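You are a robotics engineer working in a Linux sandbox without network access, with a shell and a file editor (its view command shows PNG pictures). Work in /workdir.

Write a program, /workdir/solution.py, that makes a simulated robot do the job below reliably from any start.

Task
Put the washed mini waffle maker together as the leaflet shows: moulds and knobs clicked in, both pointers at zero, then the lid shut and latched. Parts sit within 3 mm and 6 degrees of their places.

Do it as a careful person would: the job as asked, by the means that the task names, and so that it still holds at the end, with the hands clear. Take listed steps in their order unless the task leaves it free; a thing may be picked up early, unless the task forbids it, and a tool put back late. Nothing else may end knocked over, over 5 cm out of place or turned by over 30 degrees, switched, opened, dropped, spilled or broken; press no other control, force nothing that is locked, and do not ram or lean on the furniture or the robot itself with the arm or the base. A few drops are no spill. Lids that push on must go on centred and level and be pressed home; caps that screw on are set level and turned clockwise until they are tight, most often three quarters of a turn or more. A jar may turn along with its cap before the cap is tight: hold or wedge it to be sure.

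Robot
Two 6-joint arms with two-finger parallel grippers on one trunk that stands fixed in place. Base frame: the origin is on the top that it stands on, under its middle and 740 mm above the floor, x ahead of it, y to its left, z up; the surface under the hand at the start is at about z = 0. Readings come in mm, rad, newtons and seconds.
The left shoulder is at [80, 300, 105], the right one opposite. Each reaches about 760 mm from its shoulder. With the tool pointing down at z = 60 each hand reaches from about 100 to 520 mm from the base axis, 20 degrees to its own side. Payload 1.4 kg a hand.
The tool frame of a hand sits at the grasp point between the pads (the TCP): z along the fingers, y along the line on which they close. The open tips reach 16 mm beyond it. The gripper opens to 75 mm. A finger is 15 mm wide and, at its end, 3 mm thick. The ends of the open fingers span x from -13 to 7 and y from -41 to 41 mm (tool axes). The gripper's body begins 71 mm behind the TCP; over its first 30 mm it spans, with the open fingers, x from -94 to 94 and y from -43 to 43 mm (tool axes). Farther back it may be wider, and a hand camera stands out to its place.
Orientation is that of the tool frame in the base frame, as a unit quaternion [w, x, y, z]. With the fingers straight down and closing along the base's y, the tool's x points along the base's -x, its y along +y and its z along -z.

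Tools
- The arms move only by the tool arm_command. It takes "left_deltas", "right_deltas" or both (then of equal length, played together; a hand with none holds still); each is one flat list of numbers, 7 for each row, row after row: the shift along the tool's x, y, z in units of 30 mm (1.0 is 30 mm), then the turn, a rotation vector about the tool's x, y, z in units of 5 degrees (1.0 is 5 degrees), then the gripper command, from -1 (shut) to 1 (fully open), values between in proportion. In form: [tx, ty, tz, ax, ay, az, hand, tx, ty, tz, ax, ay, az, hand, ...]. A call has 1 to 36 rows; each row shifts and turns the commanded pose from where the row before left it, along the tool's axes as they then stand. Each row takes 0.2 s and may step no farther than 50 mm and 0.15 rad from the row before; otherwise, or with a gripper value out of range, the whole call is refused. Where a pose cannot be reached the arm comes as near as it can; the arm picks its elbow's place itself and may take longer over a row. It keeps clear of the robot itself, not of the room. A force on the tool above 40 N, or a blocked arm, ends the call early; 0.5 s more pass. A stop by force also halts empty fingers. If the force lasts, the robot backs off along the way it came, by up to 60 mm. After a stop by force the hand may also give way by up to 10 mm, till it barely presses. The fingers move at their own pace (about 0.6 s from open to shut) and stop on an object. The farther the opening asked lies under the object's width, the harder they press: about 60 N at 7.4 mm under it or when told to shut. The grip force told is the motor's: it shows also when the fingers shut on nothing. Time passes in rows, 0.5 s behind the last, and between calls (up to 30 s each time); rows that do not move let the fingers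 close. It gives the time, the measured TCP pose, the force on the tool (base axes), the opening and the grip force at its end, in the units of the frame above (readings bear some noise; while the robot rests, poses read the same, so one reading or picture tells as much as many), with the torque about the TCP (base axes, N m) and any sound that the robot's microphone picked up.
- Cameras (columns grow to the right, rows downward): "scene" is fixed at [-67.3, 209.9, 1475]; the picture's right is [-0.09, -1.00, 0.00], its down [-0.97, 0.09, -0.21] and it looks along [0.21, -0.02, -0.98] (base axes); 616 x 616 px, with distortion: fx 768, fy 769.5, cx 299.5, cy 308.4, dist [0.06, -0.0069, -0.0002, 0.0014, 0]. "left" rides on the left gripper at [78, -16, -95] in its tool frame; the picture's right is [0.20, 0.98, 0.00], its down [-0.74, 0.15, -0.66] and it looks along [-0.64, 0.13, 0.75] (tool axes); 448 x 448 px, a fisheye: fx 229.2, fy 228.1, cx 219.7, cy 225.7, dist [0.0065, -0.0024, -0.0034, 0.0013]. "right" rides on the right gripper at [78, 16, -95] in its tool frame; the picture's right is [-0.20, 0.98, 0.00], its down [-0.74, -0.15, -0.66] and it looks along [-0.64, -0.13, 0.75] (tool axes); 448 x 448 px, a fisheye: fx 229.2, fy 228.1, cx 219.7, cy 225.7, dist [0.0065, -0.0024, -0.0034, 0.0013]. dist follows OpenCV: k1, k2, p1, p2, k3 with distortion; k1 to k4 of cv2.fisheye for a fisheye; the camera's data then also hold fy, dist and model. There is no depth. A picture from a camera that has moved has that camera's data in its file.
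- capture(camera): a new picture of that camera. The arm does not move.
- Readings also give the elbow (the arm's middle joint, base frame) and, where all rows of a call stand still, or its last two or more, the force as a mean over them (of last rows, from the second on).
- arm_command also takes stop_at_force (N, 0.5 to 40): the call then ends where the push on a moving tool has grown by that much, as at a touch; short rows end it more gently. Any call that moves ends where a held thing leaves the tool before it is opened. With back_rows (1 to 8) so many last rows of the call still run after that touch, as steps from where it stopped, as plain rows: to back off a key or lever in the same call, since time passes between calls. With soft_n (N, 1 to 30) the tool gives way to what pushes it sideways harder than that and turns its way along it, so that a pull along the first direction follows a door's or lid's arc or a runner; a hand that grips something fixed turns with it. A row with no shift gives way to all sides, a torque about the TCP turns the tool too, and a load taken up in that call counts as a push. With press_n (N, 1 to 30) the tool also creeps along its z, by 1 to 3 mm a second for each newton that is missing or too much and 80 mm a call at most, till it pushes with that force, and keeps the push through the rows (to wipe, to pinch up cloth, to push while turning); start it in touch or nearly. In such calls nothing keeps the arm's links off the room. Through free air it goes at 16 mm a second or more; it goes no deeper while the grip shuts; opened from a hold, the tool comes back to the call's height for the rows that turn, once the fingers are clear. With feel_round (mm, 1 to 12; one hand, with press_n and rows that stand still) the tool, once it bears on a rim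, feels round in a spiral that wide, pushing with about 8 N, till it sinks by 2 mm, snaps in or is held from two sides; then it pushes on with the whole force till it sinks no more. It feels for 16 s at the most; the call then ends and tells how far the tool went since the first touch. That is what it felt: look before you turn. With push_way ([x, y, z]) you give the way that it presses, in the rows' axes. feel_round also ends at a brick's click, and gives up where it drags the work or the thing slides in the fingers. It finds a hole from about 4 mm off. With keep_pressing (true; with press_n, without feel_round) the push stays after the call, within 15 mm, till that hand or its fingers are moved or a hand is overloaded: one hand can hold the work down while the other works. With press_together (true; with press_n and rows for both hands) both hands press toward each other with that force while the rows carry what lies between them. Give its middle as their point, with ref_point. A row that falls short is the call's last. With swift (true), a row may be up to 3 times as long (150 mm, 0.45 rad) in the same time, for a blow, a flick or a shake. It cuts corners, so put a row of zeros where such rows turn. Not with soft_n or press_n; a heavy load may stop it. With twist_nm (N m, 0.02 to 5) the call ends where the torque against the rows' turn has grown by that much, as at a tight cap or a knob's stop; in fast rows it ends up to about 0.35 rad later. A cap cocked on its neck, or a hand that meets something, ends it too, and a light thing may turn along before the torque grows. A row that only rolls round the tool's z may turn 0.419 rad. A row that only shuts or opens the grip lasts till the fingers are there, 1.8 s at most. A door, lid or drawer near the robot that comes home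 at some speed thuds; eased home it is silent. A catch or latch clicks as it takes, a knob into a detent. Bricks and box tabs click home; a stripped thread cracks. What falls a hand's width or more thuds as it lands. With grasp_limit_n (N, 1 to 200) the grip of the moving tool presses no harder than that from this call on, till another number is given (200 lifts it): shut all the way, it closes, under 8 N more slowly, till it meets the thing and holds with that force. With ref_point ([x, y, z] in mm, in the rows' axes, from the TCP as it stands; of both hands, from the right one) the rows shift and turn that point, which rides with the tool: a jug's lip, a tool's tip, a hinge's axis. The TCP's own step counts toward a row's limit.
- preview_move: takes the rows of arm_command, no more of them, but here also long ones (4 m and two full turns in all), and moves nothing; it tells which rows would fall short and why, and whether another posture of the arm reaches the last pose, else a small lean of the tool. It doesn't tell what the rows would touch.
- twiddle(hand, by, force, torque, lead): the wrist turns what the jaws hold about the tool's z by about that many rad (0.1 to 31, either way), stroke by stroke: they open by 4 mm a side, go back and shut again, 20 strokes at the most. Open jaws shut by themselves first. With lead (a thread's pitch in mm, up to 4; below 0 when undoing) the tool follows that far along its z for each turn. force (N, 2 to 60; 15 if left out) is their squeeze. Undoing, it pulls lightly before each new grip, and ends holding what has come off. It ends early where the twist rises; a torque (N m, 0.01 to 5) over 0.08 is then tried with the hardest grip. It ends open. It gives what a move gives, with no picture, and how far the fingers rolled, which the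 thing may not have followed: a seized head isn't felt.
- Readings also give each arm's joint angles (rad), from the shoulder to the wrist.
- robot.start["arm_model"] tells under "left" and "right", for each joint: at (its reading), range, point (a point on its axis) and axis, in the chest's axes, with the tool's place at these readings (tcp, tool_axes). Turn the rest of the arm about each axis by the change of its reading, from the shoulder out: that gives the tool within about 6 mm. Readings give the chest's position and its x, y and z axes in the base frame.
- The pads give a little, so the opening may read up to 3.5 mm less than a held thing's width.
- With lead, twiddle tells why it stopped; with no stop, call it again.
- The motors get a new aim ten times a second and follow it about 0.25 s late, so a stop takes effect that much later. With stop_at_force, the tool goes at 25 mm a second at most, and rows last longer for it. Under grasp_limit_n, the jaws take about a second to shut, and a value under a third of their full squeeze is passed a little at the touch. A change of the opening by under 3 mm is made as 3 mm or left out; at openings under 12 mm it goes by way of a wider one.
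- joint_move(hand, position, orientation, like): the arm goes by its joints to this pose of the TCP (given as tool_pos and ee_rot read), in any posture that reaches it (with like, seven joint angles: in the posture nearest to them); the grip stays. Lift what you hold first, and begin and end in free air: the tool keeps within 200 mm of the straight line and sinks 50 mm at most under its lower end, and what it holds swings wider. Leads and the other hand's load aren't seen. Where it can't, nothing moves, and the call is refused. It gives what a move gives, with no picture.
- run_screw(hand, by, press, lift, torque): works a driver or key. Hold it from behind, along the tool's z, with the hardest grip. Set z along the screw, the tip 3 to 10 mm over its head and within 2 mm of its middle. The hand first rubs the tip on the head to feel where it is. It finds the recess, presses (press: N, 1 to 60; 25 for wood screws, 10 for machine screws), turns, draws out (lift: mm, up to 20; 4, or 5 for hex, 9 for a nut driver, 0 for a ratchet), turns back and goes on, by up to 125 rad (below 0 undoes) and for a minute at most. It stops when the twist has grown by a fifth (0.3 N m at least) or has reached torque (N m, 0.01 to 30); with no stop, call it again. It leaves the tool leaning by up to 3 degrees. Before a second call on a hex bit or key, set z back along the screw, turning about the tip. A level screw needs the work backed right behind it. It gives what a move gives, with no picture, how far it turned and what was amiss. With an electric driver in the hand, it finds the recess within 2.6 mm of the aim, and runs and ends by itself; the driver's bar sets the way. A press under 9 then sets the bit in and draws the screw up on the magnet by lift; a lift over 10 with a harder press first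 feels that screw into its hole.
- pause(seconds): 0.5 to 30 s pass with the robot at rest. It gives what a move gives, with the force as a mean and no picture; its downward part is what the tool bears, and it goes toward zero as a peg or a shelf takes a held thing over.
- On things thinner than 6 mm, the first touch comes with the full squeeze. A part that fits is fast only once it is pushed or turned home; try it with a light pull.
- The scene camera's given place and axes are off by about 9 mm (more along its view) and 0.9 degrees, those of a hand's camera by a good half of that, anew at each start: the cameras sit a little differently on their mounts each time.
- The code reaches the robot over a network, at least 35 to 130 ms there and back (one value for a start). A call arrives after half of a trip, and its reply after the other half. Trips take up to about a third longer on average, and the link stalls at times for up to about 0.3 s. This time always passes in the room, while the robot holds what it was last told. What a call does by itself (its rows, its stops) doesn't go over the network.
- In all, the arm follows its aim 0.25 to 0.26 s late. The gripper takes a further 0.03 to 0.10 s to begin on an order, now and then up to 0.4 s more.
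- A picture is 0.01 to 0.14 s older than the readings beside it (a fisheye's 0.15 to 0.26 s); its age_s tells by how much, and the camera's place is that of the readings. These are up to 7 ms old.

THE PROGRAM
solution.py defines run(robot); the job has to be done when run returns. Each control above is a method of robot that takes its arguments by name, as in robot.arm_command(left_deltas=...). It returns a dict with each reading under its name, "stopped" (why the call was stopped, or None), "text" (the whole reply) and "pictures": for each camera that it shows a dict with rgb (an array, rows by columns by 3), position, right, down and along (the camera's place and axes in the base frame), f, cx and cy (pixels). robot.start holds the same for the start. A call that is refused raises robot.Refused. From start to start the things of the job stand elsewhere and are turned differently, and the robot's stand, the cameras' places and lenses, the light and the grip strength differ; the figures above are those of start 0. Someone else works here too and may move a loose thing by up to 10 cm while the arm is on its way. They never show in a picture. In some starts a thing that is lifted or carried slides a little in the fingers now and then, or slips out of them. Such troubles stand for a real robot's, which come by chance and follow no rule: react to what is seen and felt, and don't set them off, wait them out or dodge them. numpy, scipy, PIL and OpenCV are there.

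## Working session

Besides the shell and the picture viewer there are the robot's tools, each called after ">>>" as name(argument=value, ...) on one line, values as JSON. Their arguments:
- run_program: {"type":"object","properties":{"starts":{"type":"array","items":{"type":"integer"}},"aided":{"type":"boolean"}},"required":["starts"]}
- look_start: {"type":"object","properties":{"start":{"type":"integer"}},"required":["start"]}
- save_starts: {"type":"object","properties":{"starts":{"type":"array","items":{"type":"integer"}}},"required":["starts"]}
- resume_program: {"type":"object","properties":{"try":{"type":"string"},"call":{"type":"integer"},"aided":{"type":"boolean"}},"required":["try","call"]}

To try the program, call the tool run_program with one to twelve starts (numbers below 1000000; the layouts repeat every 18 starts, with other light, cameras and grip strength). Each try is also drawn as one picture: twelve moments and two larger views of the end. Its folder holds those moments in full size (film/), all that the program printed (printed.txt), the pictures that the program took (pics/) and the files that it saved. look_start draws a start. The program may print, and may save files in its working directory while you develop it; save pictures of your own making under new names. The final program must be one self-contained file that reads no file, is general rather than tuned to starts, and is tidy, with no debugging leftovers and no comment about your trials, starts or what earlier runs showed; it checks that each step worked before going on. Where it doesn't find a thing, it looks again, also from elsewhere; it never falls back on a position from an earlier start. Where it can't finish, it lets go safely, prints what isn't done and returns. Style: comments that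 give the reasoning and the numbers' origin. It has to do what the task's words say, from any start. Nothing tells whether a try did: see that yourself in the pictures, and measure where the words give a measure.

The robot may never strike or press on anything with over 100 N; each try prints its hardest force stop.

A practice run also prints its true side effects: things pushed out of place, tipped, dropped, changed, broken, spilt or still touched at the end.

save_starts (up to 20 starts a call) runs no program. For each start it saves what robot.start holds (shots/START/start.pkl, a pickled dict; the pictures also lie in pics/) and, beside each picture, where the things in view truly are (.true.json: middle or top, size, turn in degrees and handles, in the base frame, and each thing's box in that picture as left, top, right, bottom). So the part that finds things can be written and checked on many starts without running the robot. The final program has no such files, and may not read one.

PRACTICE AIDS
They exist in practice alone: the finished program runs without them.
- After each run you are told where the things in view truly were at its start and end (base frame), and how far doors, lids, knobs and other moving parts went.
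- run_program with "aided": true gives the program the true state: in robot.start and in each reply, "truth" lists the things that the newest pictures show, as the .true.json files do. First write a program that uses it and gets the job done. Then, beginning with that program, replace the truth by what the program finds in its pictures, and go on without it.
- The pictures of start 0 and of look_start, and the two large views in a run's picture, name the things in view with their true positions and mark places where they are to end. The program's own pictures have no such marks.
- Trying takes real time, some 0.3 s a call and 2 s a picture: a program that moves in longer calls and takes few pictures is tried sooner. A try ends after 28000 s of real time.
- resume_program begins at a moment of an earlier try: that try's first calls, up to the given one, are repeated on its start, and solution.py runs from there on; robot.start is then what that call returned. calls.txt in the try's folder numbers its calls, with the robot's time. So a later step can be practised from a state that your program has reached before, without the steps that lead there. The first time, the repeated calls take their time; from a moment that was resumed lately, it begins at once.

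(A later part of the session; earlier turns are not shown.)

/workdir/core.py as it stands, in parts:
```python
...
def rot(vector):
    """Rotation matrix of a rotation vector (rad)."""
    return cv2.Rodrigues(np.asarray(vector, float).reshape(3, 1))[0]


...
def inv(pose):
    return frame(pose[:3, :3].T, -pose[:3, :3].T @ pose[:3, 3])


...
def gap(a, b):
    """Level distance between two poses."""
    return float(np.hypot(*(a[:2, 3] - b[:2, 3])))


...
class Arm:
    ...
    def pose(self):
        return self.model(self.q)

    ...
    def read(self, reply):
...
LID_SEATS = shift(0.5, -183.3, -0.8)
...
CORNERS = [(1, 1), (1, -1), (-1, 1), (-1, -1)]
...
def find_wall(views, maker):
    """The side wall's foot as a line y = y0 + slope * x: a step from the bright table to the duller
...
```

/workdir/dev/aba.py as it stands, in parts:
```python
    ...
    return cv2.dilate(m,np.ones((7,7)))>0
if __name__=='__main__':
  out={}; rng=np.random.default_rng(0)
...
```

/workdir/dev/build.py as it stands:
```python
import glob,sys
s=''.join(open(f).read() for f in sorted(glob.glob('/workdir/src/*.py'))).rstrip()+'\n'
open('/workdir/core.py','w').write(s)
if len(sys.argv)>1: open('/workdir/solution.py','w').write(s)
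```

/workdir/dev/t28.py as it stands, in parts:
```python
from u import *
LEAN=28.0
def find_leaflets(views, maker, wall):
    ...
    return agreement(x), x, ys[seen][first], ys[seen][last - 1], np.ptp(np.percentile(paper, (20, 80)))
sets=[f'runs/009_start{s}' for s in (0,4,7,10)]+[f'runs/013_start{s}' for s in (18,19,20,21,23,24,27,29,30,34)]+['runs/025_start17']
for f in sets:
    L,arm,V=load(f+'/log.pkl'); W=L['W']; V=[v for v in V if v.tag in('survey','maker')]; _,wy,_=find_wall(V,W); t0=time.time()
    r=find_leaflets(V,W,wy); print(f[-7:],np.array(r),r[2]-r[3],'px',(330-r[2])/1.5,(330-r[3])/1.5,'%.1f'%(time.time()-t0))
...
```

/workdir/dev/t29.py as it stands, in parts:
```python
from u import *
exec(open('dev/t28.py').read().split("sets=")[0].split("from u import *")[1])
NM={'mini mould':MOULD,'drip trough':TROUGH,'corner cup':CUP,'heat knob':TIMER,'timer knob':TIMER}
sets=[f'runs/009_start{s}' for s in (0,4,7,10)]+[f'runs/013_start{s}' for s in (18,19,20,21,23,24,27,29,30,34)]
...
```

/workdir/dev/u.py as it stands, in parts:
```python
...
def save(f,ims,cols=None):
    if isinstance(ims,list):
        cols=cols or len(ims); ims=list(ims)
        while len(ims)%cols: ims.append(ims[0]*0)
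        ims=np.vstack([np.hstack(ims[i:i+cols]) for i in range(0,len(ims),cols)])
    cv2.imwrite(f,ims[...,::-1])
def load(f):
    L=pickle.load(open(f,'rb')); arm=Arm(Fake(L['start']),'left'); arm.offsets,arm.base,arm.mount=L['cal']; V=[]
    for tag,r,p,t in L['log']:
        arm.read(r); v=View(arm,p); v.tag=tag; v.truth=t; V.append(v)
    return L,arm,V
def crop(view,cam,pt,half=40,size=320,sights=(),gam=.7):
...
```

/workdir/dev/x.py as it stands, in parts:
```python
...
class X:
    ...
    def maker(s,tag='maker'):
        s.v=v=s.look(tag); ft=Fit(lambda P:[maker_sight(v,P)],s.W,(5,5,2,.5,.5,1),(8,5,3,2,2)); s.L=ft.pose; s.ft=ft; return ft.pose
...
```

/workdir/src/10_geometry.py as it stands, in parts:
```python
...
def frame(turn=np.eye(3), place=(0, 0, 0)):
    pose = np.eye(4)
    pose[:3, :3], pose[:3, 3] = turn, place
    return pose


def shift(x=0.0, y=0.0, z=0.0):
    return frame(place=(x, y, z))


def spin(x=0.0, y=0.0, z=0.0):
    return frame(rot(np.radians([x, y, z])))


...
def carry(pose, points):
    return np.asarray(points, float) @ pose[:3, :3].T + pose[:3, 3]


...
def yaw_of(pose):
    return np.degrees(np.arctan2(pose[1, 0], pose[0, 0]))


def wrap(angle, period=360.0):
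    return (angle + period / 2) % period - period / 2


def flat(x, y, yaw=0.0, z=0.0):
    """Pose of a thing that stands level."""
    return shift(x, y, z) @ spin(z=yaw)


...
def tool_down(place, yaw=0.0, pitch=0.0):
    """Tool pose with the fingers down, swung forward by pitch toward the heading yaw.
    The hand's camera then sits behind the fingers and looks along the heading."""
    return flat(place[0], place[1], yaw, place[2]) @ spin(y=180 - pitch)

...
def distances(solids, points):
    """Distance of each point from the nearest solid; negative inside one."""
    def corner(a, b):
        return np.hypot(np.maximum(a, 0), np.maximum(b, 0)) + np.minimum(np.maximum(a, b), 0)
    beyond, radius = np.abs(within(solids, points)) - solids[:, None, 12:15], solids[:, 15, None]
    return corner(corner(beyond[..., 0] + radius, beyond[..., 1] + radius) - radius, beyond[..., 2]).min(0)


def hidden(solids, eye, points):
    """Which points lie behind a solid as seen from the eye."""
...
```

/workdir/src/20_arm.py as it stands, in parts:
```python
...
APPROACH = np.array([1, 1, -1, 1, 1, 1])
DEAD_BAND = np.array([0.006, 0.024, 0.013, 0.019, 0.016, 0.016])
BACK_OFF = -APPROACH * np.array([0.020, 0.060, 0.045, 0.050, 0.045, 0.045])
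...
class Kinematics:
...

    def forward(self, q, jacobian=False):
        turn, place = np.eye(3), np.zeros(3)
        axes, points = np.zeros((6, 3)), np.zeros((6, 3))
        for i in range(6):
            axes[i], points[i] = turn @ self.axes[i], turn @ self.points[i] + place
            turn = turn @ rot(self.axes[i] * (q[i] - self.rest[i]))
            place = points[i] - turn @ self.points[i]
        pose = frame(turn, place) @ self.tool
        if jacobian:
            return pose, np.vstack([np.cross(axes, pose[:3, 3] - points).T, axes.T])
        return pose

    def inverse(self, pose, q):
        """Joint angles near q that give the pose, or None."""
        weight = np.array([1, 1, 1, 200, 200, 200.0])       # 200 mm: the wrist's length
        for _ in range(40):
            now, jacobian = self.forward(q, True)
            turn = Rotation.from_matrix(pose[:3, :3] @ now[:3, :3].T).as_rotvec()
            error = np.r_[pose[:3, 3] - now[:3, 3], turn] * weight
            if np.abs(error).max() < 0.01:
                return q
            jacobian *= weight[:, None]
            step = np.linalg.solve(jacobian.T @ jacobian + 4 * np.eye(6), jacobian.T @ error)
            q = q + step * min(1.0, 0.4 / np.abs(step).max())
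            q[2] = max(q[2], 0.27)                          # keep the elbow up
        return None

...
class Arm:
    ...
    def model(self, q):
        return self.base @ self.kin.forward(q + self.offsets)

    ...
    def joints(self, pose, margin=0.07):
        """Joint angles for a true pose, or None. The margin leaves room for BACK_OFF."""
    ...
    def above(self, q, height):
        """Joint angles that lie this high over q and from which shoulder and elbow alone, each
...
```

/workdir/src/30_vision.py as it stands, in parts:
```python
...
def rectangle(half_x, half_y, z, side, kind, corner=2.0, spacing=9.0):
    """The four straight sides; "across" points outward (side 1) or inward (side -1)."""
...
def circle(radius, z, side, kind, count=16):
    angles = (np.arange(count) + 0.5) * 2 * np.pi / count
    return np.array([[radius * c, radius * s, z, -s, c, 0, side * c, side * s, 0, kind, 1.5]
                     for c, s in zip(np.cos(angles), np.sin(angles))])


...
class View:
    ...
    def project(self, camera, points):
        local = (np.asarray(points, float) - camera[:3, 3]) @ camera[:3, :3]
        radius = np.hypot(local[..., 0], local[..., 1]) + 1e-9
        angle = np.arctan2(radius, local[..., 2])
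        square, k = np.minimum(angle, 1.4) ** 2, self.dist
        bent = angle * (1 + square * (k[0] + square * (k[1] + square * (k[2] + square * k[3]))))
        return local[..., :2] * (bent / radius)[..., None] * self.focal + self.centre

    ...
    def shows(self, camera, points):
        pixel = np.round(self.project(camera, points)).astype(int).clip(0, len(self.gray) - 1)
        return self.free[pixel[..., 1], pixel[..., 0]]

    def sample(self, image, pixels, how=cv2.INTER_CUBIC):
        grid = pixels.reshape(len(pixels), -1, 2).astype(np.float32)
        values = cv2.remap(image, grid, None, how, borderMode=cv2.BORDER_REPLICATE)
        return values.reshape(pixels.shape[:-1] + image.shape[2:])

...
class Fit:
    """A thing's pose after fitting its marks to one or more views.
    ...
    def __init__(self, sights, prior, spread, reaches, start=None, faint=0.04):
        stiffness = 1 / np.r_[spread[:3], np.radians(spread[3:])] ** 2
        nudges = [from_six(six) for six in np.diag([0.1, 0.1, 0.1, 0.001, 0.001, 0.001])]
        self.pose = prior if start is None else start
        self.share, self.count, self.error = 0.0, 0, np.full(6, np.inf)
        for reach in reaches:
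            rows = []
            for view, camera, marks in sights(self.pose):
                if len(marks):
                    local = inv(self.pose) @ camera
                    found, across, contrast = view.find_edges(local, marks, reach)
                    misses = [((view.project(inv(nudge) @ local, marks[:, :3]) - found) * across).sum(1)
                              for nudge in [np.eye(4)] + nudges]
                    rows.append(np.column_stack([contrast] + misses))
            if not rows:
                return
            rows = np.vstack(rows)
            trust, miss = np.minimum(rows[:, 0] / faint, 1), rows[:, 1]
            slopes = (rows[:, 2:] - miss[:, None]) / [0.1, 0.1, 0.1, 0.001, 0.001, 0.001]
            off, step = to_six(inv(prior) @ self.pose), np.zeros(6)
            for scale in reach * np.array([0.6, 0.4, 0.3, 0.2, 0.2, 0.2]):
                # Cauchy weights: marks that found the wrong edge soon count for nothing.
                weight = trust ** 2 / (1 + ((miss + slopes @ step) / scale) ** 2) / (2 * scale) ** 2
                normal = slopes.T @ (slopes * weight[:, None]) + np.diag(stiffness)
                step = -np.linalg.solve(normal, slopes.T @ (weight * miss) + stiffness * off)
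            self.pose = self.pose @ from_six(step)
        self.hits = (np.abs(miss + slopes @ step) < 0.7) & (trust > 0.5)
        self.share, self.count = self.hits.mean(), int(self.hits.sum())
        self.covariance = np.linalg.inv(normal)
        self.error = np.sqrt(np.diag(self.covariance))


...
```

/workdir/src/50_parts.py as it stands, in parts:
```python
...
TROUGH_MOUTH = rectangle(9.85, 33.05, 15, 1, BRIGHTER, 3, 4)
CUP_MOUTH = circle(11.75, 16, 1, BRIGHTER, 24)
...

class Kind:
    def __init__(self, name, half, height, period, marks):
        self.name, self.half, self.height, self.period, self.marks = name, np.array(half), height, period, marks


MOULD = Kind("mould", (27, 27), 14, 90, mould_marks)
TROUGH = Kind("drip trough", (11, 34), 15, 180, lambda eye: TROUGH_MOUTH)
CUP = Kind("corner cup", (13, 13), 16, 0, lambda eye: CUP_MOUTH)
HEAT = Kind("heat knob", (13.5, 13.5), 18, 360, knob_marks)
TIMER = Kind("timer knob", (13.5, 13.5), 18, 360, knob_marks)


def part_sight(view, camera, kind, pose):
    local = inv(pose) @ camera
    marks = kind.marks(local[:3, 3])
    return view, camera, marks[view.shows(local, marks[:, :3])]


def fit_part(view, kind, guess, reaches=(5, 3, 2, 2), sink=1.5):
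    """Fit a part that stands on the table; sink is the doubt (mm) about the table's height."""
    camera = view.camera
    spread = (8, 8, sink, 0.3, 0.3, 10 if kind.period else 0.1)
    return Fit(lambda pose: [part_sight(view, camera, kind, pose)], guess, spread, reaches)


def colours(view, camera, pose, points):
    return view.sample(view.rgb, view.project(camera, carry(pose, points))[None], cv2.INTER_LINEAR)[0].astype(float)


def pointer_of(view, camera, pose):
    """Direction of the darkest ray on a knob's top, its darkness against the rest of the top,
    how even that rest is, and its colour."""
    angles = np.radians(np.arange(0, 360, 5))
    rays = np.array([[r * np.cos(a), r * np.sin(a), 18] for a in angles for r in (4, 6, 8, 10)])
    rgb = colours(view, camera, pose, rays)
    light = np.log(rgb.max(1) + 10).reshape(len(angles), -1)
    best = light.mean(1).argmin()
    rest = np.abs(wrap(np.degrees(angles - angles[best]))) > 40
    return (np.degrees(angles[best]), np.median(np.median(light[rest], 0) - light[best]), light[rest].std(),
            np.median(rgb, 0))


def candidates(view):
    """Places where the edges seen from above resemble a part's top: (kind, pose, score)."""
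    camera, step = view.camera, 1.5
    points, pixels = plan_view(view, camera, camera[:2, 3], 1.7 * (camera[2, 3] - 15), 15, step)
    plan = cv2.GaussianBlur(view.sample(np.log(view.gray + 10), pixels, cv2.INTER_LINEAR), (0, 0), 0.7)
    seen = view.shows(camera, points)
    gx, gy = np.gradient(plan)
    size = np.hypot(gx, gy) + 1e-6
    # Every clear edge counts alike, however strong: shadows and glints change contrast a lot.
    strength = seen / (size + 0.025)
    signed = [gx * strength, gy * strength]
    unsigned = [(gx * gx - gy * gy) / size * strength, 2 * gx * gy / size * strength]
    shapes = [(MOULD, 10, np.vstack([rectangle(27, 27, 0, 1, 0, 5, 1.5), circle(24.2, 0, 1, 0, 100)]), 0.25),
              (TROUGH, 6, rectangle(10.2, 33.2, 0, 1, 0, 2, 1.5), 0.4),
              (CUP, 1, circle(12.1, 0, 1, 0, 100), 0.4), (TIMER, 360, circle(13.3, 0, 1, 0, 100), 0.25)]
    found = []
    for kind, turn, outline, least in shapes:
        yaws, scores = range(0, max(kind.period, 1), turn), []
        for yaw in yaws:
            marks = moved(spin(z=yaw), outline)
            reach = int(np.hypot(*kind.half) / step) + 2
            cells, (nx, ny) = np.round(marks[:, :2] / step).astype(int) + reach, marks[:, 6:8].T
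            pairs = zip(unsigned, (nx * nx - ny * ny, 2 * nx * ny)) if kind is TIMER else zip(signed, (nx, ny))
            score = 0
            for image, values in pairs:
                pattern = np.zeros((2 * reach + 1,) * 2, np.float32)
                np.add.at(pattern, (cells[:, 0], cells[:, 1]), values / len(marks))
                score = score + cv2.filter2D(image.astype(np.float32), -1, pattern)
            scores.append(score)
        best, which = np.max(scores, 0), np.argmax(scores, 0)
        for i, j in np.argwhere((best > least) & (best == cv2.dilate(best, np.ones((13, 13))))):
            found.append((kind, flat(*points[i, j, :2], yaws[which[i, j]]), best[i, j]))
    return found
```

View /workdir/v/a.png

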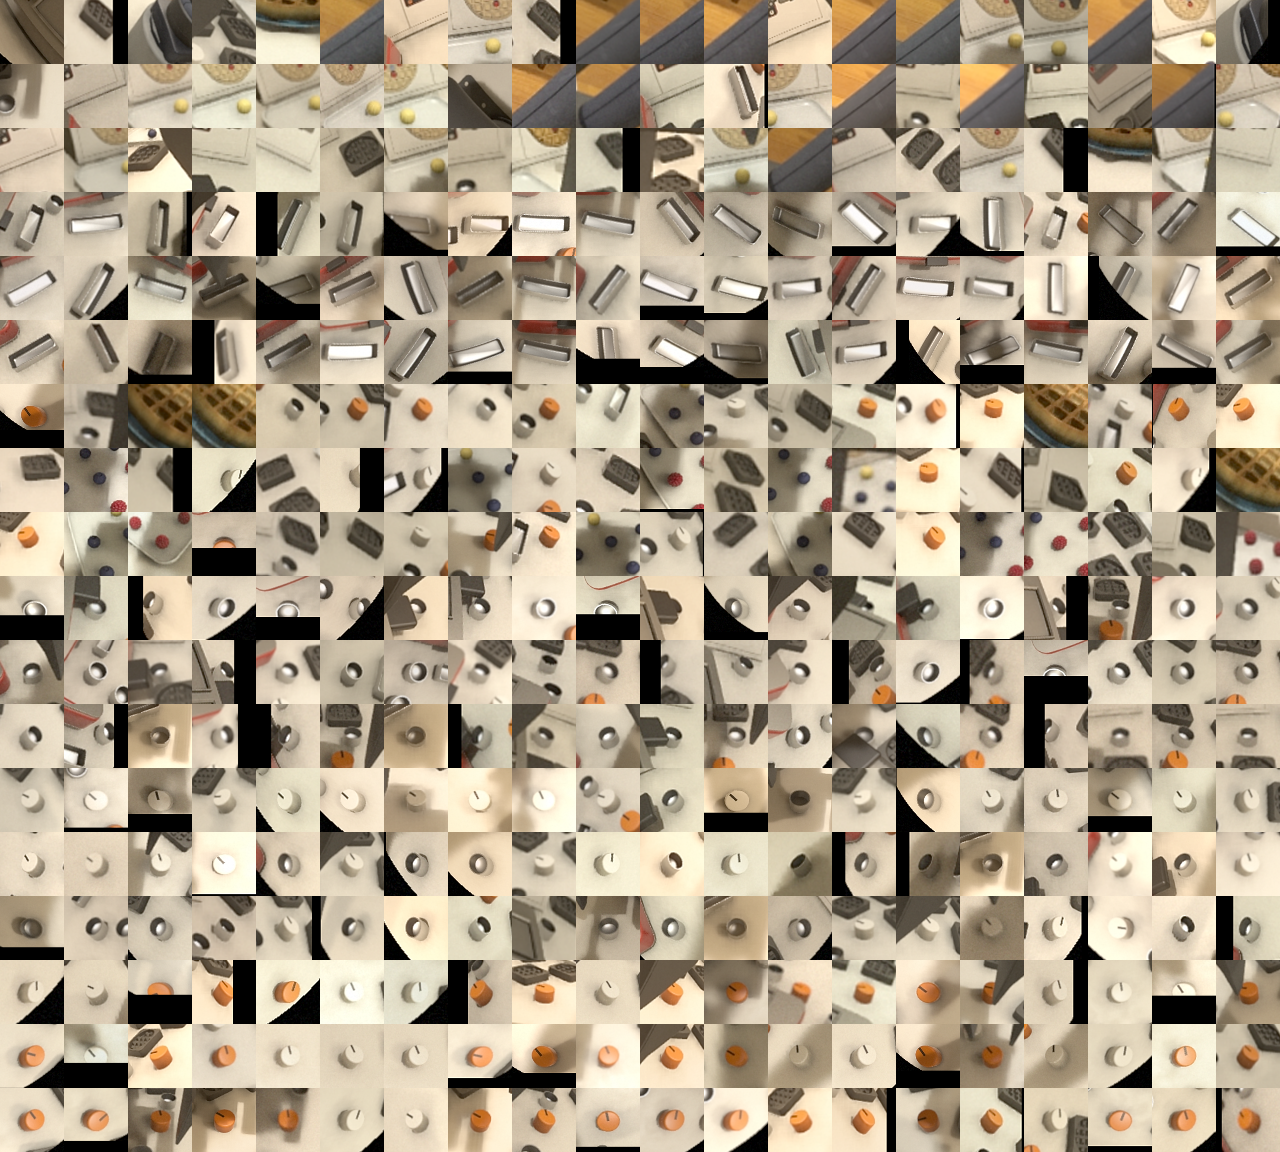

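```bash
cd /workdir; python - <<'E'
s=open('src/50_parts.py').read()
a=s.index("class Kind:"); b=s.index("def candidates(view):")
s=s[:a]+'''class Kind:
    """A kind of part: half its size in plan, its height, the turn after which it looks the same
    (0 if round), its marks as seen from an eye, and whether it clicks into its seat."""

    def __init__(self, name, half, height, period, marks, clicks):
        self.name, self.half, self.height, self.period = name, np.array(half), height, period
        self.marks, self.clicks = marks, clicks
        self.rounding = half[0] if period in (0, 360) else 3.0


MOULD = Kind("mould", (27, 27), 14, 90, mould_marks, True)
TROUGH = Kind("drip trough", (11, 34), 15, 180, lambda eye: TROUGH_MOUTH, False)
CUP = Kind("corner cup", (13, 13), 16, 0, lambda eye: CUP_MOUTH, False)
HEAT = Kind("heat knob", (13.5, 13.5), 18, 360, knob_marks, True)
TIMER = Kind("timer knob", (13.5, 13.5), 18, 360, knob_marks, True)


class Part:
    """A part at a pose; its weight says how well it has been seen there."""

    def __init__(self, kind, pose, weight=0.0):
        self.kind, self.pose, self.weight = kind, pose, weight

    def solid(self, base=np.eye(4), grow=0.0):
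        x, y = self.kind.half + grow
        return solid(base @ self.pose, (-x, x), (-y, y), (0, self.kind.height + grow), self.kind.rounding + grow)

    def outline(self):
        """Points round its underside."""
        if self.kind.period in (0, 360):
            return carry(self.pose, circle(self.kind.half[0], 0, 1, 0, 12)[:, :3])
        return carry(self.pose, rectangle(*self.kind.half, 0, 1, 0, -1, 7)[:, :3])


def part_sight(view, camera, kind, pose, solids=()):
    local = inv(pose) @ camera
    marks = kind.marks(local[:3, 3])
    return view, camera, marks[view.shows(local, marks[:, :3]) & ~hidden(solids, camera[:3, 3], carry(pose, marks[:, :3]))]


def fit_part(view, kind, guess, solids=(), reaches=(5, 3, 2, 2), sink=1.5):
    """Fit a part that stands level; sink is the doubt (mm) about the height that it stands at."""
    camera = view.camera
    spread = (8, 8, sink, 0.3, 0.3, 10 if kind.period else 0.1)
    return Fit(lambda pose: [part_sight(view, camera, kind, pose, solids)], guess, spread, reaches)


def colours(view, camera, pose, points):
    return view.sample(view.rgb, view.project(camera, carry(pose, points))[None], cv2.INTER_LINEAR)[0].astype(float)


def pointer_of(view, camera, pose):
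    """Direction of the darkest ray on a knob's top, how much darker it is than the rest of the
    top, and how uneven that rest is (both as logarithms)."""
    angles = np.radians(np.arange(0, 360, 5))
    rays = np.array([[r * np.cos(a), r * np.sin(a), 18] for a in angles for r in (4, 6, 8, 10)])
    light = np.log(colours(view, camera, pose, rays).max(1) + 10).reshape(len(angles), -1)
    best = light.mean(1).argmin()
    rest = np.abs(wrap(np.degrees(angles - angles[best]))) > 40
    return np.degrees(angles[best]), np.median(np.median(light[rest], 0) - light[best]), light[rest].std()


def confirm(view, kind, guess, solids):
    """The part that a candidate really is, or None. Colours are taken against the surroundings,
    so that the light and the camera's cast drop out."""
    camera, (x, y), grid = view.camera, kind.half, np.linspace(-0.6, 0.6, 5)
    inner = np.log(colours(view, camera, guess, [[a * x, b * y, kind.height] for a in grid for b in grid]) + 5)
    outer = np.log(colours(view, camera, guess, rectangle(x + 7, y + 7, kind.height / 2, 1, 0, 4, 5)[:, :3]) + 5)
    tint = np.median(inner, 0) - np.percentile(outer, 70, axis=0)
    warmth, on_table = tint[0] - tint[2], guess[2, 3] < 10
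    if kind is TIMER:
        turn, dark, uneven = pointer_of(view, camera, guess)
        if dark < 0.2 or uneven > 0.15:
            return None
        kind, guess = HEAT if warmth > 0.5 else TIMER, guess @ spin(z=turn)
    elif abs(warmth) > 0.3 or (kind is MOULD and on_table and tint.mean() > -0.5):
        return None
    elif kind is CUP and inner.mean(1).std() < 0.15:        # bright steel always shows a glint
        return None
    fit = fit_part(view, kind, guess, solids, sink=3)
    whole = len(kind.marks(carry(inv(fit.pose), camera[:3, 3])))
    if fit.share < (0.55 if kind is MOULD else 0.68) or fit.count < (0.4 if kind is CUP else 0.45) * whole:
        return None
    if kind is TROUGH:      # any two long edges look like its sides, so both ends have to show
        ends = fit.marks[fit.hits, 7]
        if min((ends > 0.5).sum(), (ends < -0.5).sum()) < 2:
            return None
    if kind.period == 360:
        turn, dark, uneven = pointer_of(view, camera, fit.pose)
        if abs(wrap(turn)) > 12 or dark < 0.3 or uneven > 0.08:
            return None
    distance = np.linalg.norm(fit.pose[:3, 3] - camera[:3, 3])
    return Part(kind, flat(*fit.pose[:2, 3], yaw_of(fit.pose), fit.pose[2, 3]), (fit.count / whole * 250 / distance) ** 2)


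def find_parts(view, solids, z=0.0):
    """The parts that a view shows upright at height z. Large ones come first, since their details
    resemble small ones."""
    eye, parts, taken = view.camera[:3, 3], [], []
    order = [MOULD, TIMER, TROUGH, CUP]
    for kind, guess, _ in sorted(candidates(view, z), key=lambda found: (order.index(found[0]), -found[2])):
        top = carry(guess, [[0, 0, kind.height]])
        if hidden(np.array(taken), eye, top)[0] or hidden(solids, eye, Part(kind, guess).outline() + [0, 0, 15]).mean() > 0.6:
            continue
        part = confirm(view, kind, guess, solids)
        if part:
            parts.append(part)
            taken.append(part.solid(grow=8))
    return parts


'''+s[b:]
s=s.replace("def candidates(view):","def candidates(view, z=0.0):")
s=s.replace("1.7 * (camera[2, 3] - 15), 15, step)","1.7 * (camera[2, 3] - z - 15), z + 15, step)")
s=s.replace("yaws[which[i, j]]), best","yaws[which[i, j]], z), best")
s=s.replace("circle(24.2, 0, 1, 0, 100)]), 0.25)","circle(24.2, 0, 1, 0, 100)]), 0.3)").replace("2, 1.5), 0.4),","2, 1.5), 0.45),").replace("100), 0.4), (TIMER, 360, circle(13.3, 0, 1, 0, 100), 0.25)","100), 0.45), (TIMER, 360, circle(13.3, 0, 1, 0, 100), 0.3)")
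open('src/50_parts.py','w').write(s)
s=open('src/30_vision.py').read()
s=s.replace("""            rows = []
            for view, camera, marks in sights(self.pose):
                if len(marks):
""","""            rows, used = [], sights(self.pose)
            for view, camera, marks in used:
                if len(marks):
""")
s=s.replace("""        self.hits = (np.abs""","""        self.marks = np.vstack([marks for _, _, marks in used])
        self.hits = (np.abs""")
open('src/30_vision.py','w').write(s)
E
python dev/build.py
cat > dev/t31.py <<'E'
from u import *
import multiprocessing as mp
exec(open('dev/t28.py').read().split("sets=")[0].split("from u import *")[1])
NM={'mini mould':MOULD,'drip trough':TROUGH,'corner cup':CUP,'heat knob':HEAT,'timer knob':TIMER}
sets=[f'runs/009_start{s}' for s in (0,4,7,10)]+[f'runs/013_start{s}' for s in (18,19,20,21,23,24,27,29,30,34)]
def work(f):
    cv2.setNumThreads(1)
    L,arm,V=load(f+'/log.pkl'); W=L['W']; _,wy,_=find_wall(V,W); _,lx,y1,y2,_=find_leaflets(V,W,wy); t0=time.time(); R=[]
    S=np.array([solid(W,(-153,106),(-79,79),(0,42)),solid(W,(-104,104),(-262,-79),(0,42)),solid(W,(-21,21),(-294,-260),(20,33)),solid(np.eye(4),(-50,50),(-50,50),(0,40),50),solid(np.eye(4),(-200,0),(-900,900),(0,1)),
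        solid(shift(lx)@spin(y=28),(-3,3),(y1,wy),(0,300)),solid(shift(lx)@spin(y=28),(-3,3),(-700,y2),(0,300)),solid(np.eye(4),(-500,900),(wy,wy+50),(0,500)),solid(np.eye(4),(750,900),(-900,900),(0,500))])
    tr=[(t['name'],(L['G']@flat(*t['centre'][:2]))) for t in [t for w in V for t in w.truth]+list(L['start']['truth']) if t['name'] in NM]
    for i,v in enumerate(V):
        cam=v.camera
        for p in find_parts(v,S):
            Q=p.pose; ok=any(n==p.kind.name.replace('mould','mini mould') and gap(Q,T)<25 for n,T in tr)
            R.append((i,p.kind.name,Q,p.weight,ok,crop(v,cam,Q[:3,3]+[0,0,10],45*229/np.linalg.norm(Q[:3,3]-cam[:3,3]),64)))
    return f,R,time.time()-t0
if __name__=='__main__':
    ims=[]
    for f,R,t in mp.Pool(2).map(work,sets):
        C=[]
        for r in sorted(R,key=lambda r:-r[3]):
            for c in C:
                if c[0][1]==r[1] and gap(c[0][2],r[2])<22: c.append(r); break
            else: C.append([r])
        print(f[-7:],'%.0fs'%t,*['| %s '%k[:6]+' '.join('%s%.1f'%('' if c[0][4] else '!',sum(r[3] for r in c)) for c in C if c[0][1]==k) for k in ('mould','drip trough','corner cup','heat knob','timer knob')])
        ims+=[c[0][5] for c in C if not c[0][4]]
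    save('v/a.png',ims,20)
E
OMP_NUM_THREADS=1 OPENBLAS_NUM_THREADS=1 python dev/t31.py
```

```text
_start0 27s | mould 5.7 4.2 3.5 5.1 4.1 2.6 1.0 1.6 | drip t 13.1 0.9 !0.3 | corner 16.2 9.7 8.6 4.1 !0.5 0.3 !0.2 !0.1 | heat k 11.1 | timer  8.9
_start4 28s | mould 7.1 3.9 7.4 3.7 5.3 2.7 1.6 0.6 | drip t 11.9 6.8 | corner 17.2 9.9 10.4 10.3 !0.2 !0.2 !0.1 | heat k 4.4 | timer  !5.0
_start7 29s | mould 10.8 7.2 7.3 5.9 4.1 1.3 1.1 0.5 | drip t 6.6 8.5 !0.3 | corner 14.2 11.4 4.2 3.5 !0.7 !0.2 !0.1 | heat k 3.7 | timer  !3.7
start10 24s | mould 5.9 7.8 3.1 4.2 4.2 2.7 0.9 0.6 | drip t 5.9 | corner 7.5 10.0 4.0 2.8 !0.3 !0.1 | heat k 4.0 | timer  !5.7
start18 16s | mould 2.6 2.4 1.2 1.2 1.2 2.1 1.2 1.0 | drip t 2.0 | corner 3.8 3.8 2.9 2.9 !0.2 !0.1 !0.1 | heat k 2.4 | timer  !1.8
start19 19s | mould 1.4 1.7 1.7 1.6 1.6 1.5 0.5 0.5 | drip t 0.8 0.4 | corner 3.9 4.1 2.0 1.7 !0.2 !0.2 | heat k 1.2 | timer  !3.6
start20 15s | mould 1.8 1.6 1.9 1.9 2.1 1.5 1.0 0.7 | drip t 1.5 0.6 !0.2 | corner 2.2 2.3 2.2 4.1 0.3 !0.4 !0.4 !0.2 | heat k 1.5 | timer  !1.8
start21 20s | mould 2.2 2.6 1.4 1.9 2.6 2.0 0.8 0.6 | drip t 1.0 3.4 !0.5 | corner 4.1 4.3 3.9 2.0 !0.2 | heat k 3.8 | timer  2.8
start23 18s | mould 1.2 1.2 2.0 1.0 2.0 1.4 0.6 0.4 | drip t 1.7 2.3 | corner 5.8 6.0 2.3 !0.2 !0.2 !0.2 | heat k 3.2 | timer  !0.6
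start24 17s | mould 2.5 2.9 1.6 2.2 0.9 2.4 2.0 1.0 | drip t 2.2 !0.5 !0.2 | corner 5.4 5.8 3.9 2.8 !0.2 | heat k 3.2 | timer  3.2
start27 19s | mould 3.0 2.1 1.9 1.2 2.4 1.9 1.2 0.7 | drip t 4.1 0.9 !0.2 !0.2 !0.1 | corner 5.1 6.0 3.7 2.2 !0.2 !0.2 !0.1 | heat k 1.9 | timer  2.6
start29 15s | mould 2.0 2.3 2.6 2.4 2.1 2.0 1.4 0.5 | drip t 1.7 !0.4 | corner 2.9 3.7 3.3 3.7 !0.3 | heat k 3.1 | timer  !3.1
start30 16s | mould 2.2 2.4 2.3 1.9 2.4 2.0 0.6 1.1 | drip t 1.2 2.7 !0.4 !0.2 !0.1 !0.1 | corner 2.8 2.5 3.4 3.6 !0.3 !0.2 !0.1 | heat k 1.0 | timer  !2.8
start34 14s | mould 2.2 2.6 1.1 1.5 2.4 1.3 1.8 0.9 | drip t 2.9 2.1 | corner 3.7 2.7 2.9 2.7 !0.2 | heat k 0.7 | timer  !1.7
```

View /workdir/v/a.png

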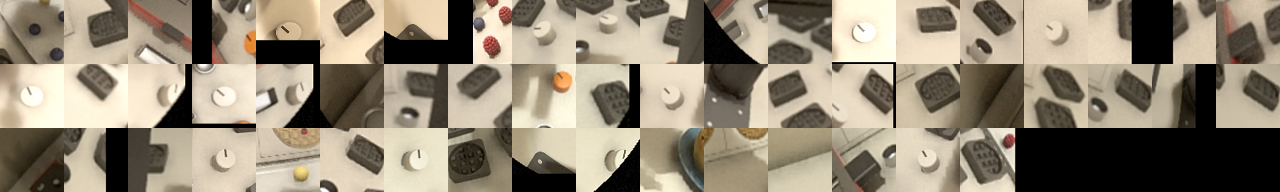

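```bash
cd /workdir; python - <<'E'
s=open('src/20_arm.py').read()
old=s[s.index("    def forward(self, q, jacobian=False):"):s.index("    def inverse(self, pose, q):")]
new='''    def chain(self, q):
        """The tool's pose, and each joint's axis with a point on it."""
        turn, place = np.eye(3), np.zeros(3)
        axes, points = np.zeros((6, 3)), np.zeros((6, 3))
        for i in range(6):
            axes[i], points[i] = turn @ self.axes[i], turn @ self.points[i] + place
            turn = turn @ rot(self.axes[i] * (q[i] - self.rest[i]))
            place = points[i] - turn @ self.points[i]
        return frame(turn, place) @ self.tool, axes, points

    def forward(self, q, jacobian=False):
        pose, axes, points = self.chain(q)
        if jacobian:
            return pose, np.vstack([np.cross(axes, pose[:3, 3] - points).T, axes.T])
        return pose

'''
s=s.replace(old,new)
s=s.replace("""        for _ in range(40):
            now, jacobian = self.forward(q, True)
            turn = Rotation.from_matrix(pose[:3, :3] @ now[:3, :3].T).as_rotvec()
""","""        for _ in range(25):
            now, jacobian = self.forward(q, True)
            turn = Rotation.from_matrix(pose[:3, :3] @ now[:3, :3].T).as_rotvec()
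""")
open('src/20_arm.py','w').write(s)
E
cat > src/60_room.py <<'E'
# --------------------------------------------------------------------------- the room
# The hand as points with a radius, in the tool's axes. The radii hold a margin that grows with the
# distance from the fingertips, which is all that the camera guides.

# Sections of a finger: z, x of its sloping front edge (the back edge is at 7), thickness, margin.
FINGER = np.array([(x, y, z, margin) for z, front, thick, margin in (
    (16, -3, 3, 0), (11, -8, 3.7, 0), (6, -13, 4.5, 0), (-3, -21, 6, 1), (-12, -30, 8, 2), (-24, -41, 14, 3),
    (-35, -51, 19, 4), (-47, -85, 28, 5), (-64, -85, 28, 5)) for x in np.linspace(front, 7, 3) for y in (0, thick)])
PALM = np.array([(x, y, z, 6) for x in (-94, -60, -26, 8) for y in (-43, 0, 43) for z in (-62, -82)] +
                [(-44, 0, z, 36) for z in (-100, -130, -160)] +         # the roll joint's housing
                [(85, -16, -95, 23), (50, -16, -95, 18)])               # the camera and its stalk
LEAN = 28.0                 # the leaflets' lean from upright
HINGE = shift(0, -91.7, 50)


def hinged(angle):
    """How the lid has moved, in the maker's frame, when it is raised by this angle (180 is shut)."""
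    return HINGE @ spin(x=-angle) @ inv(HINGE)


def arm_points(arm, q, opening):
    """Points (x, y, z, radius) of the hand and of the wrist, whose motor stands out 90 mm."""
    pose, axes, points = arm.kin.chain(q + arm.offsets)
    finger = FINGER + [0, opening / 2, 0, 0]
    hand = np.vstack([finger, finger * [1, -1, 1, 1], PALM])
    middle = points[5] + axes[5] * ((points[4] - points[5]) @ axes[5])
    ring = [middle + 90 * axes[4] + 32 * (np.cos(a) * axes[3] + np.sin(a) * np.cross(axes[4], axes[3]))
            for a in np.arange(8) * np.pi / 4]
    places = np.vstack([carry(pose, hand[:, :3]), ring, points[3], (points[2] + points[3]) / 2])
    return np.column_stack([carry(arm.base, places), np.r_[hand[:, 3], [6] * 8, 48, 40]])


class Room:
    """What is known of the surroundings, to keep the arm clear of them."""

    def __init__(self, foot):
        self.maker, self.lid = None, 0.0
        self.loose, self.seated = [], []        # in the base frame and in the maker's
        # The table, the robot's mast, and the arm's own foot, from which the robot keeps the hand.
        self.fixed = [solid(np.eye(4), (-900, 900), (-900, 900), (-99, 0)),
                      solid(np.eye(4), (-50, 50), (-50, 50), (0, 400), 50),
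                      solid(shift(*foot), (-72, 72), (-72, 72), (30, 150), 72)]

    def add_wall(self, y, slope):
        self.fixed.append(solid(flat(self.maker[0, 3], y, np.degrees(slope)), (-900, 900), (-2, 300), (0, 900)))

    def add_leaflets(self, x, left_end, right_start):
        """Two leaflets on deep stands, in one plane with a gap between."""
        for ys in ((left_end - 4, 900), (-900, right_start + 4)):
            self.fixed.append(solid(shift(x) @ spin(y=LEAN), (-5, 250), ys, (-140, 305)))

    def maker_solids(self, pose, lid=None):
        turned = pose @ hinged(self.lid if lid is None else lid)
        return [solid(pose, (-151, 104), (-77, 77), (0, 38), 10),           # the base
                solid(pose, (-90, 98), (-105, -78), (20, 56)),              # the hinge
                solid(pose, (-148, -108), (-15, 15), (38, 56)),             # the latch
                solid(turned, (-102, 102), (-260.5, -105), (5, 37), 10),
                solid(turned, (-112, -100), (-198, -169), (26, 32)),        # the lid's tab
                solid(turned, (-21, 21), (-294, -258), (20, 33))]           # its handle

    def seated_solids(self, pose):
        return [part.solid(pose @ hinged(self.lid if part.pose[1, 3] < HINGE[1, 3] else 0)) for part in self.seated]

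    def solids(self, without=None):
        rows = self.fixed + [part.solid() for part in self.loose if part is not without]
        if self.maker is not None:
            rows += self.maker_solids(self.maker) + self.seated_solids(self.maker)
        return np.array(rows)


def clearance(arm, q, opening, solids, held=None):
    """Least distance of the arm, and of the part in its fingers, from the solids, less the margins."""
    points = arm_points(arm, q, opening)
    if held is not None:
        outline = carry(arm.model(q), held.outline())
        points = np.vstack([points, np.column_stack([outline, np.zeros(len(outline))])])
    return (distances(solids, points[:, :3]) - points[:, 3]).min()


E
cat > src/70_plan.py <<'E'
# --------------------------------------------------------------------------- planning

SEAT_Z = 37.0               # a seated part's underside
TIP = shift(2, 0, 16)       # the middle of the fingertips' ends, in the tool's axes
# The leaflet's steps 2 to 6. Far seats come first, so that parts don't hide them from the camera.
SEATS = ([(MOULD, shift(35 * x, 35 * y, SEAT_Z)) for x, y in CORNERS] +
         [(MOULD, LID_SEATS @ shift(35 * x, 35 * y, SEAT_Z)) for x, y in CORNERS] +
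         [(TROUGH, shift(84 * x, 0, SEAT_Z)) for x in (1, -1)] +
         [(CUP, shift(84 * x, 57.8 * y, SEAT_Z)) for x, y in CORNERS] +
         [(HEAT, shift(-130, 46.6, SEAT_Z + 1)), (TIMER, shift(-130, -46.6, SEAT_Z + 1))])
PITCHES = (5, 10, 0, 15, -5, 20, -10, 24, -15, 28, -20, 32, 36)
HOVER = 15.0                # height of the last look before a descent
ROOMY = 5.0                 # more clearance than this is worth nothing


def grasp(heading, pitch):
    """The tool's pose in a part's frame. The fingertips stay 6 mm over the underside, since
    the seats' rims come up to 4."""
    tips = 6 + 5 * abs(np.sin(np.radians(pitch)))
    return tool_down((0, 0, tips), heading, pitch) @ inv(TIP)


def posture_cost(arm, pose, opening, solids):
    """How cramped it is to settle over a pose and go down to it; inf if that can't be done."""
    q = arm.joints(pose, 0.1)
    if q is None:
        return np.inf
    least = clearance(arm, q, opening, solids)
    if least > 0:
        back = arm.above(q, HOVER) + BACK_OFF + APPROACH * DEAD_BAND
        least = min(least, clearance(arm, back, opening, solids) + 3)
    if least <= 0:
        return np.inf
    return 4 * max(ROOMY - least, 0) + 3 * abs(q[5]) + 40 * max(0.2 - arm.kin.room(q), 0)


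class Plan:
    """A way to take a part to its seat: the grasp, and the part's poses at both ends. A part that
    looks the same after a turn may be turned so at either end."""

    def __init__(self, cost=np.inf, grip=None, width=0.0, turn=0.0, goal=None):
        self.cost, self.grip, self.width, self.turn, self.goal = cost, grip, width, turn, goal


def plan_move(arm, room, part, seat):
    kind, solids, best = part.kind, room.solids(), Plan()
    turns = np.arange(0, 360, kind.period or 15)
    headings = {180: (0, 90), 360: range(0, 360, 10)}.get(kind.period, (0,))
    for pitch in PITCHES:
        # The camera looks down by 49 degrees less the pitch; a flat view measures badly.
        cost = abs(pitch - 5) * 0.4 + max(pitch - 20, 0)
        for heading in headings:
            if cost >= best.cost:
                break
            grip, width = grasp(heading, pitch), 2 * kind.half[0 if heading == 90 else 1]
            take, turn = min((posture_cost(arm, part.pose @ spin(z=turn) @ grip, min(width + 12, 75), solids), turn)
                             for turn in turns)
            if cost + take < best.cost:
                put, goal = min((posture_cost(arm, room.maker @ seat @ spin(z=turn) @ grip, width + 6, solids), turn)
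                                for turn in turns)
                if cost + take + put < best.cost:
                    best = Plan(cost + take + put, grip, width, turn, seat @ spin(z=goal))
    return best


E
python dev/build.py
cat > dev/t32.py <<'E'
from u import *
import json,multiprocessing as mp
NM={'mini mould':MOULD,'drip trough':TROUGH,'corner cup':CUP,'heat knob':HEAT,'timer knob':TIMER}
sets=[f'runs/009_start{s}' for s in (0,4,7,10)]+[f'runs/013_start{s}' for s in (18,19,20,21,23,24,27,29,30,34)]
exec(open('dev/t28.py').read().split("sets=")[0].split("from u import *")[1])
def work(f):
    L,arm,V=load(f+'/log.pkl'); W=L['W']; _,wy,sl=find_wall(V,W); _,lx,y1,y2,_=find_leaflets(V,W,wy); t0=time.time()
    room=Room(arm.foot); room.maker=W; room.add_wall(wy,sl); room.add_leaflets(lx,y1,y2)
    for t in V[-1].truth+[t for w in V for t in w.truth]+list(L['start']['truth']):
        if t['name'] in NM:
            P=L['G']@flat(*t['centre'][:2],t['yaw']+90)
            if all(gap(P,p.pose)>25 for p in room.loose) and sum(p.kind is NM[t['name']] for p in room.loose)<sum(k is NM[t['name']] for k,_ in SEATS): room.loose.append(Part(NM[t['name']],P))
    out='%s w%.0f y%.0f: '%(f[-2:],wy-W[1,3],yaw_of(W))
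    for k,seat in SEATS:
        C=sorted([p for p in room.loose if p.kind is k],key=lambda p:abs(np.hypot(*(p.pose[:2,3]-arm.foot))-300))
        if not C: out+='? '; room.seated.append(Part(k,seat)); continue
        for p in C:
            pl=plan_move(arm,room,p,seat)
            if pl.cost<np.inf: break
        if pl.cost==np.inf:
            p=C[0]; r=np.hypot(*(p.pose[:2,3]-arm.foot)); room.loose.remove(p); p=Part(k,flat(230,150,-20)); keep=room.loose; room.loose=[p]; pl=plan_move(arm,room,p,seat); room.loose=keep+[p]; out+='D%.0f:'%r
        room.loose.remove(p); room.seated.append(Part(k,seat))
        if pl.cost==np.inf: out+='X '; continue
        T=pl.goal@pl.grip; out+='%.0f/%.0f '%(np.degrees(np.arcsin(T[2,0]*-1)),np.degrees(np.arctan2(-T[0,1],T[1,1])))
    return out+'%.0fs'%(time.time()-t0)
for o in mp.Pool(2).map(work,sets): print(o)
E
OMP_NUM_THREADS=1 OPENBLAS_NUM_THREADS=1 python dev/t32.py
```

```text
t0 w109 y-2: 24/90 0/-0 24/90 5/-0 5/-0 5/-0 36/-0 24/-0 D202:10/-0 D97:5/-0 32/90 5/60 36/90 5/90 -10/-30 5/-0 7s
t4 w104 y3: 28/90 5/-0 24/90 5/-0 10/-0 20/-0 36/-0 36/-0 10/90 5/-0 36/90 5/60 -5/-30 5/90 0/-30 ? 6s
t7 w127 y9: 5/-0 5/-0 5/-0 5/-0 5/-0 20/-0 36/-0 D615:5/-0 15/-0 36/-0 0/-30 5/60 10/-45 24/-45 5/-40 ? 5s
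10 w104 y2: 28/90 5/-0 24/90 5/-0 10/-0 15/-0 36/-0 D667:5/-0 5/-0 D110:5/-0 36/90 5/60 -5/-30 10/90 -5/-30 ? 6s
18 w109 y-2: 24/90 0/-0 24/90 5/-0 5/-0 5/-0 36/-0 24/-0 D202:10/-0 D98:5/-0 32/90 5/60 36/90 5/90 -10/-30 ? 7s
19 w176 y14: 5/-0 5/-0 5/-0 5/-0 5/-0 15/-0 28/-0 D671:5/-0 -5/-90 -20/-0 5/-0 5/60 5/-0 10/-90 5/-30 ? 4s
20 w119 y9: 20/-0 5/-0 5/-0 5/-0 5/-0 15/-0 20/-0 D588:5/-0 5/-0 D110:5/-0 36/90 5/60 5/-45 10/-90 5/-20 ? 5s
21 w111 y-3: 20/90 5/-0 24/90 5/-0 5/-0 5/-0 10/-0 D618:5/-0 D209:10/-0 D118:5/-0 32/90 -10/-90 36/90 5/90 -10/-30 5/-0 7s
23 w159 y8: 5/-0 5/-0 5/-0 5/-0 10/-0 15/-0 36/-0 D623:5/-0 15/-0 D116:5/-0 5/-0 5/60 5/135 D426:5/-90 5/-20 ? 5s
24 w132 y-2: 5/-0 0/-0 5/-0 5/-0 5/-0 5/-0 5/-0 D575:5/-0 5/90 D87:5/90 20/90 5/60 0/-30 5/90 5/-40 5/-0 5s
27 w132 y-3: 5/-0 5/-0 5/-0 5/-0 5/-0 5/-0 28/-0 D552:5/-0 10/-0 D98:5/90 20/30 5/60 0/-30 10/135 20/90 5/10 6s
29 w146 y-2: 10/-0 5/-0 5/-0 5/-0 5/-0 5/-0 20/-0 D599:5/-0 10/-0 5/90 15/45 10/60 5/-15 -15/105 5/-10 ? 4s
30 w124 y13: 24/-0 5/-0 5/-0 5/-0 5/-0 5/-0 10/-0 D611:5/-0 10/-0 D99:5/-0 36/90 5/60 5/-45 5/90 5/-0 ? 5s
34 w109 y-2: 5/-0 5/-0 -5/-0 5/-0 10/-0 10/-0 20/-0 36/-0 5/90 10/90 32/90 5/60 -15/-15 20/60 -20/-10 ? 6s
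```

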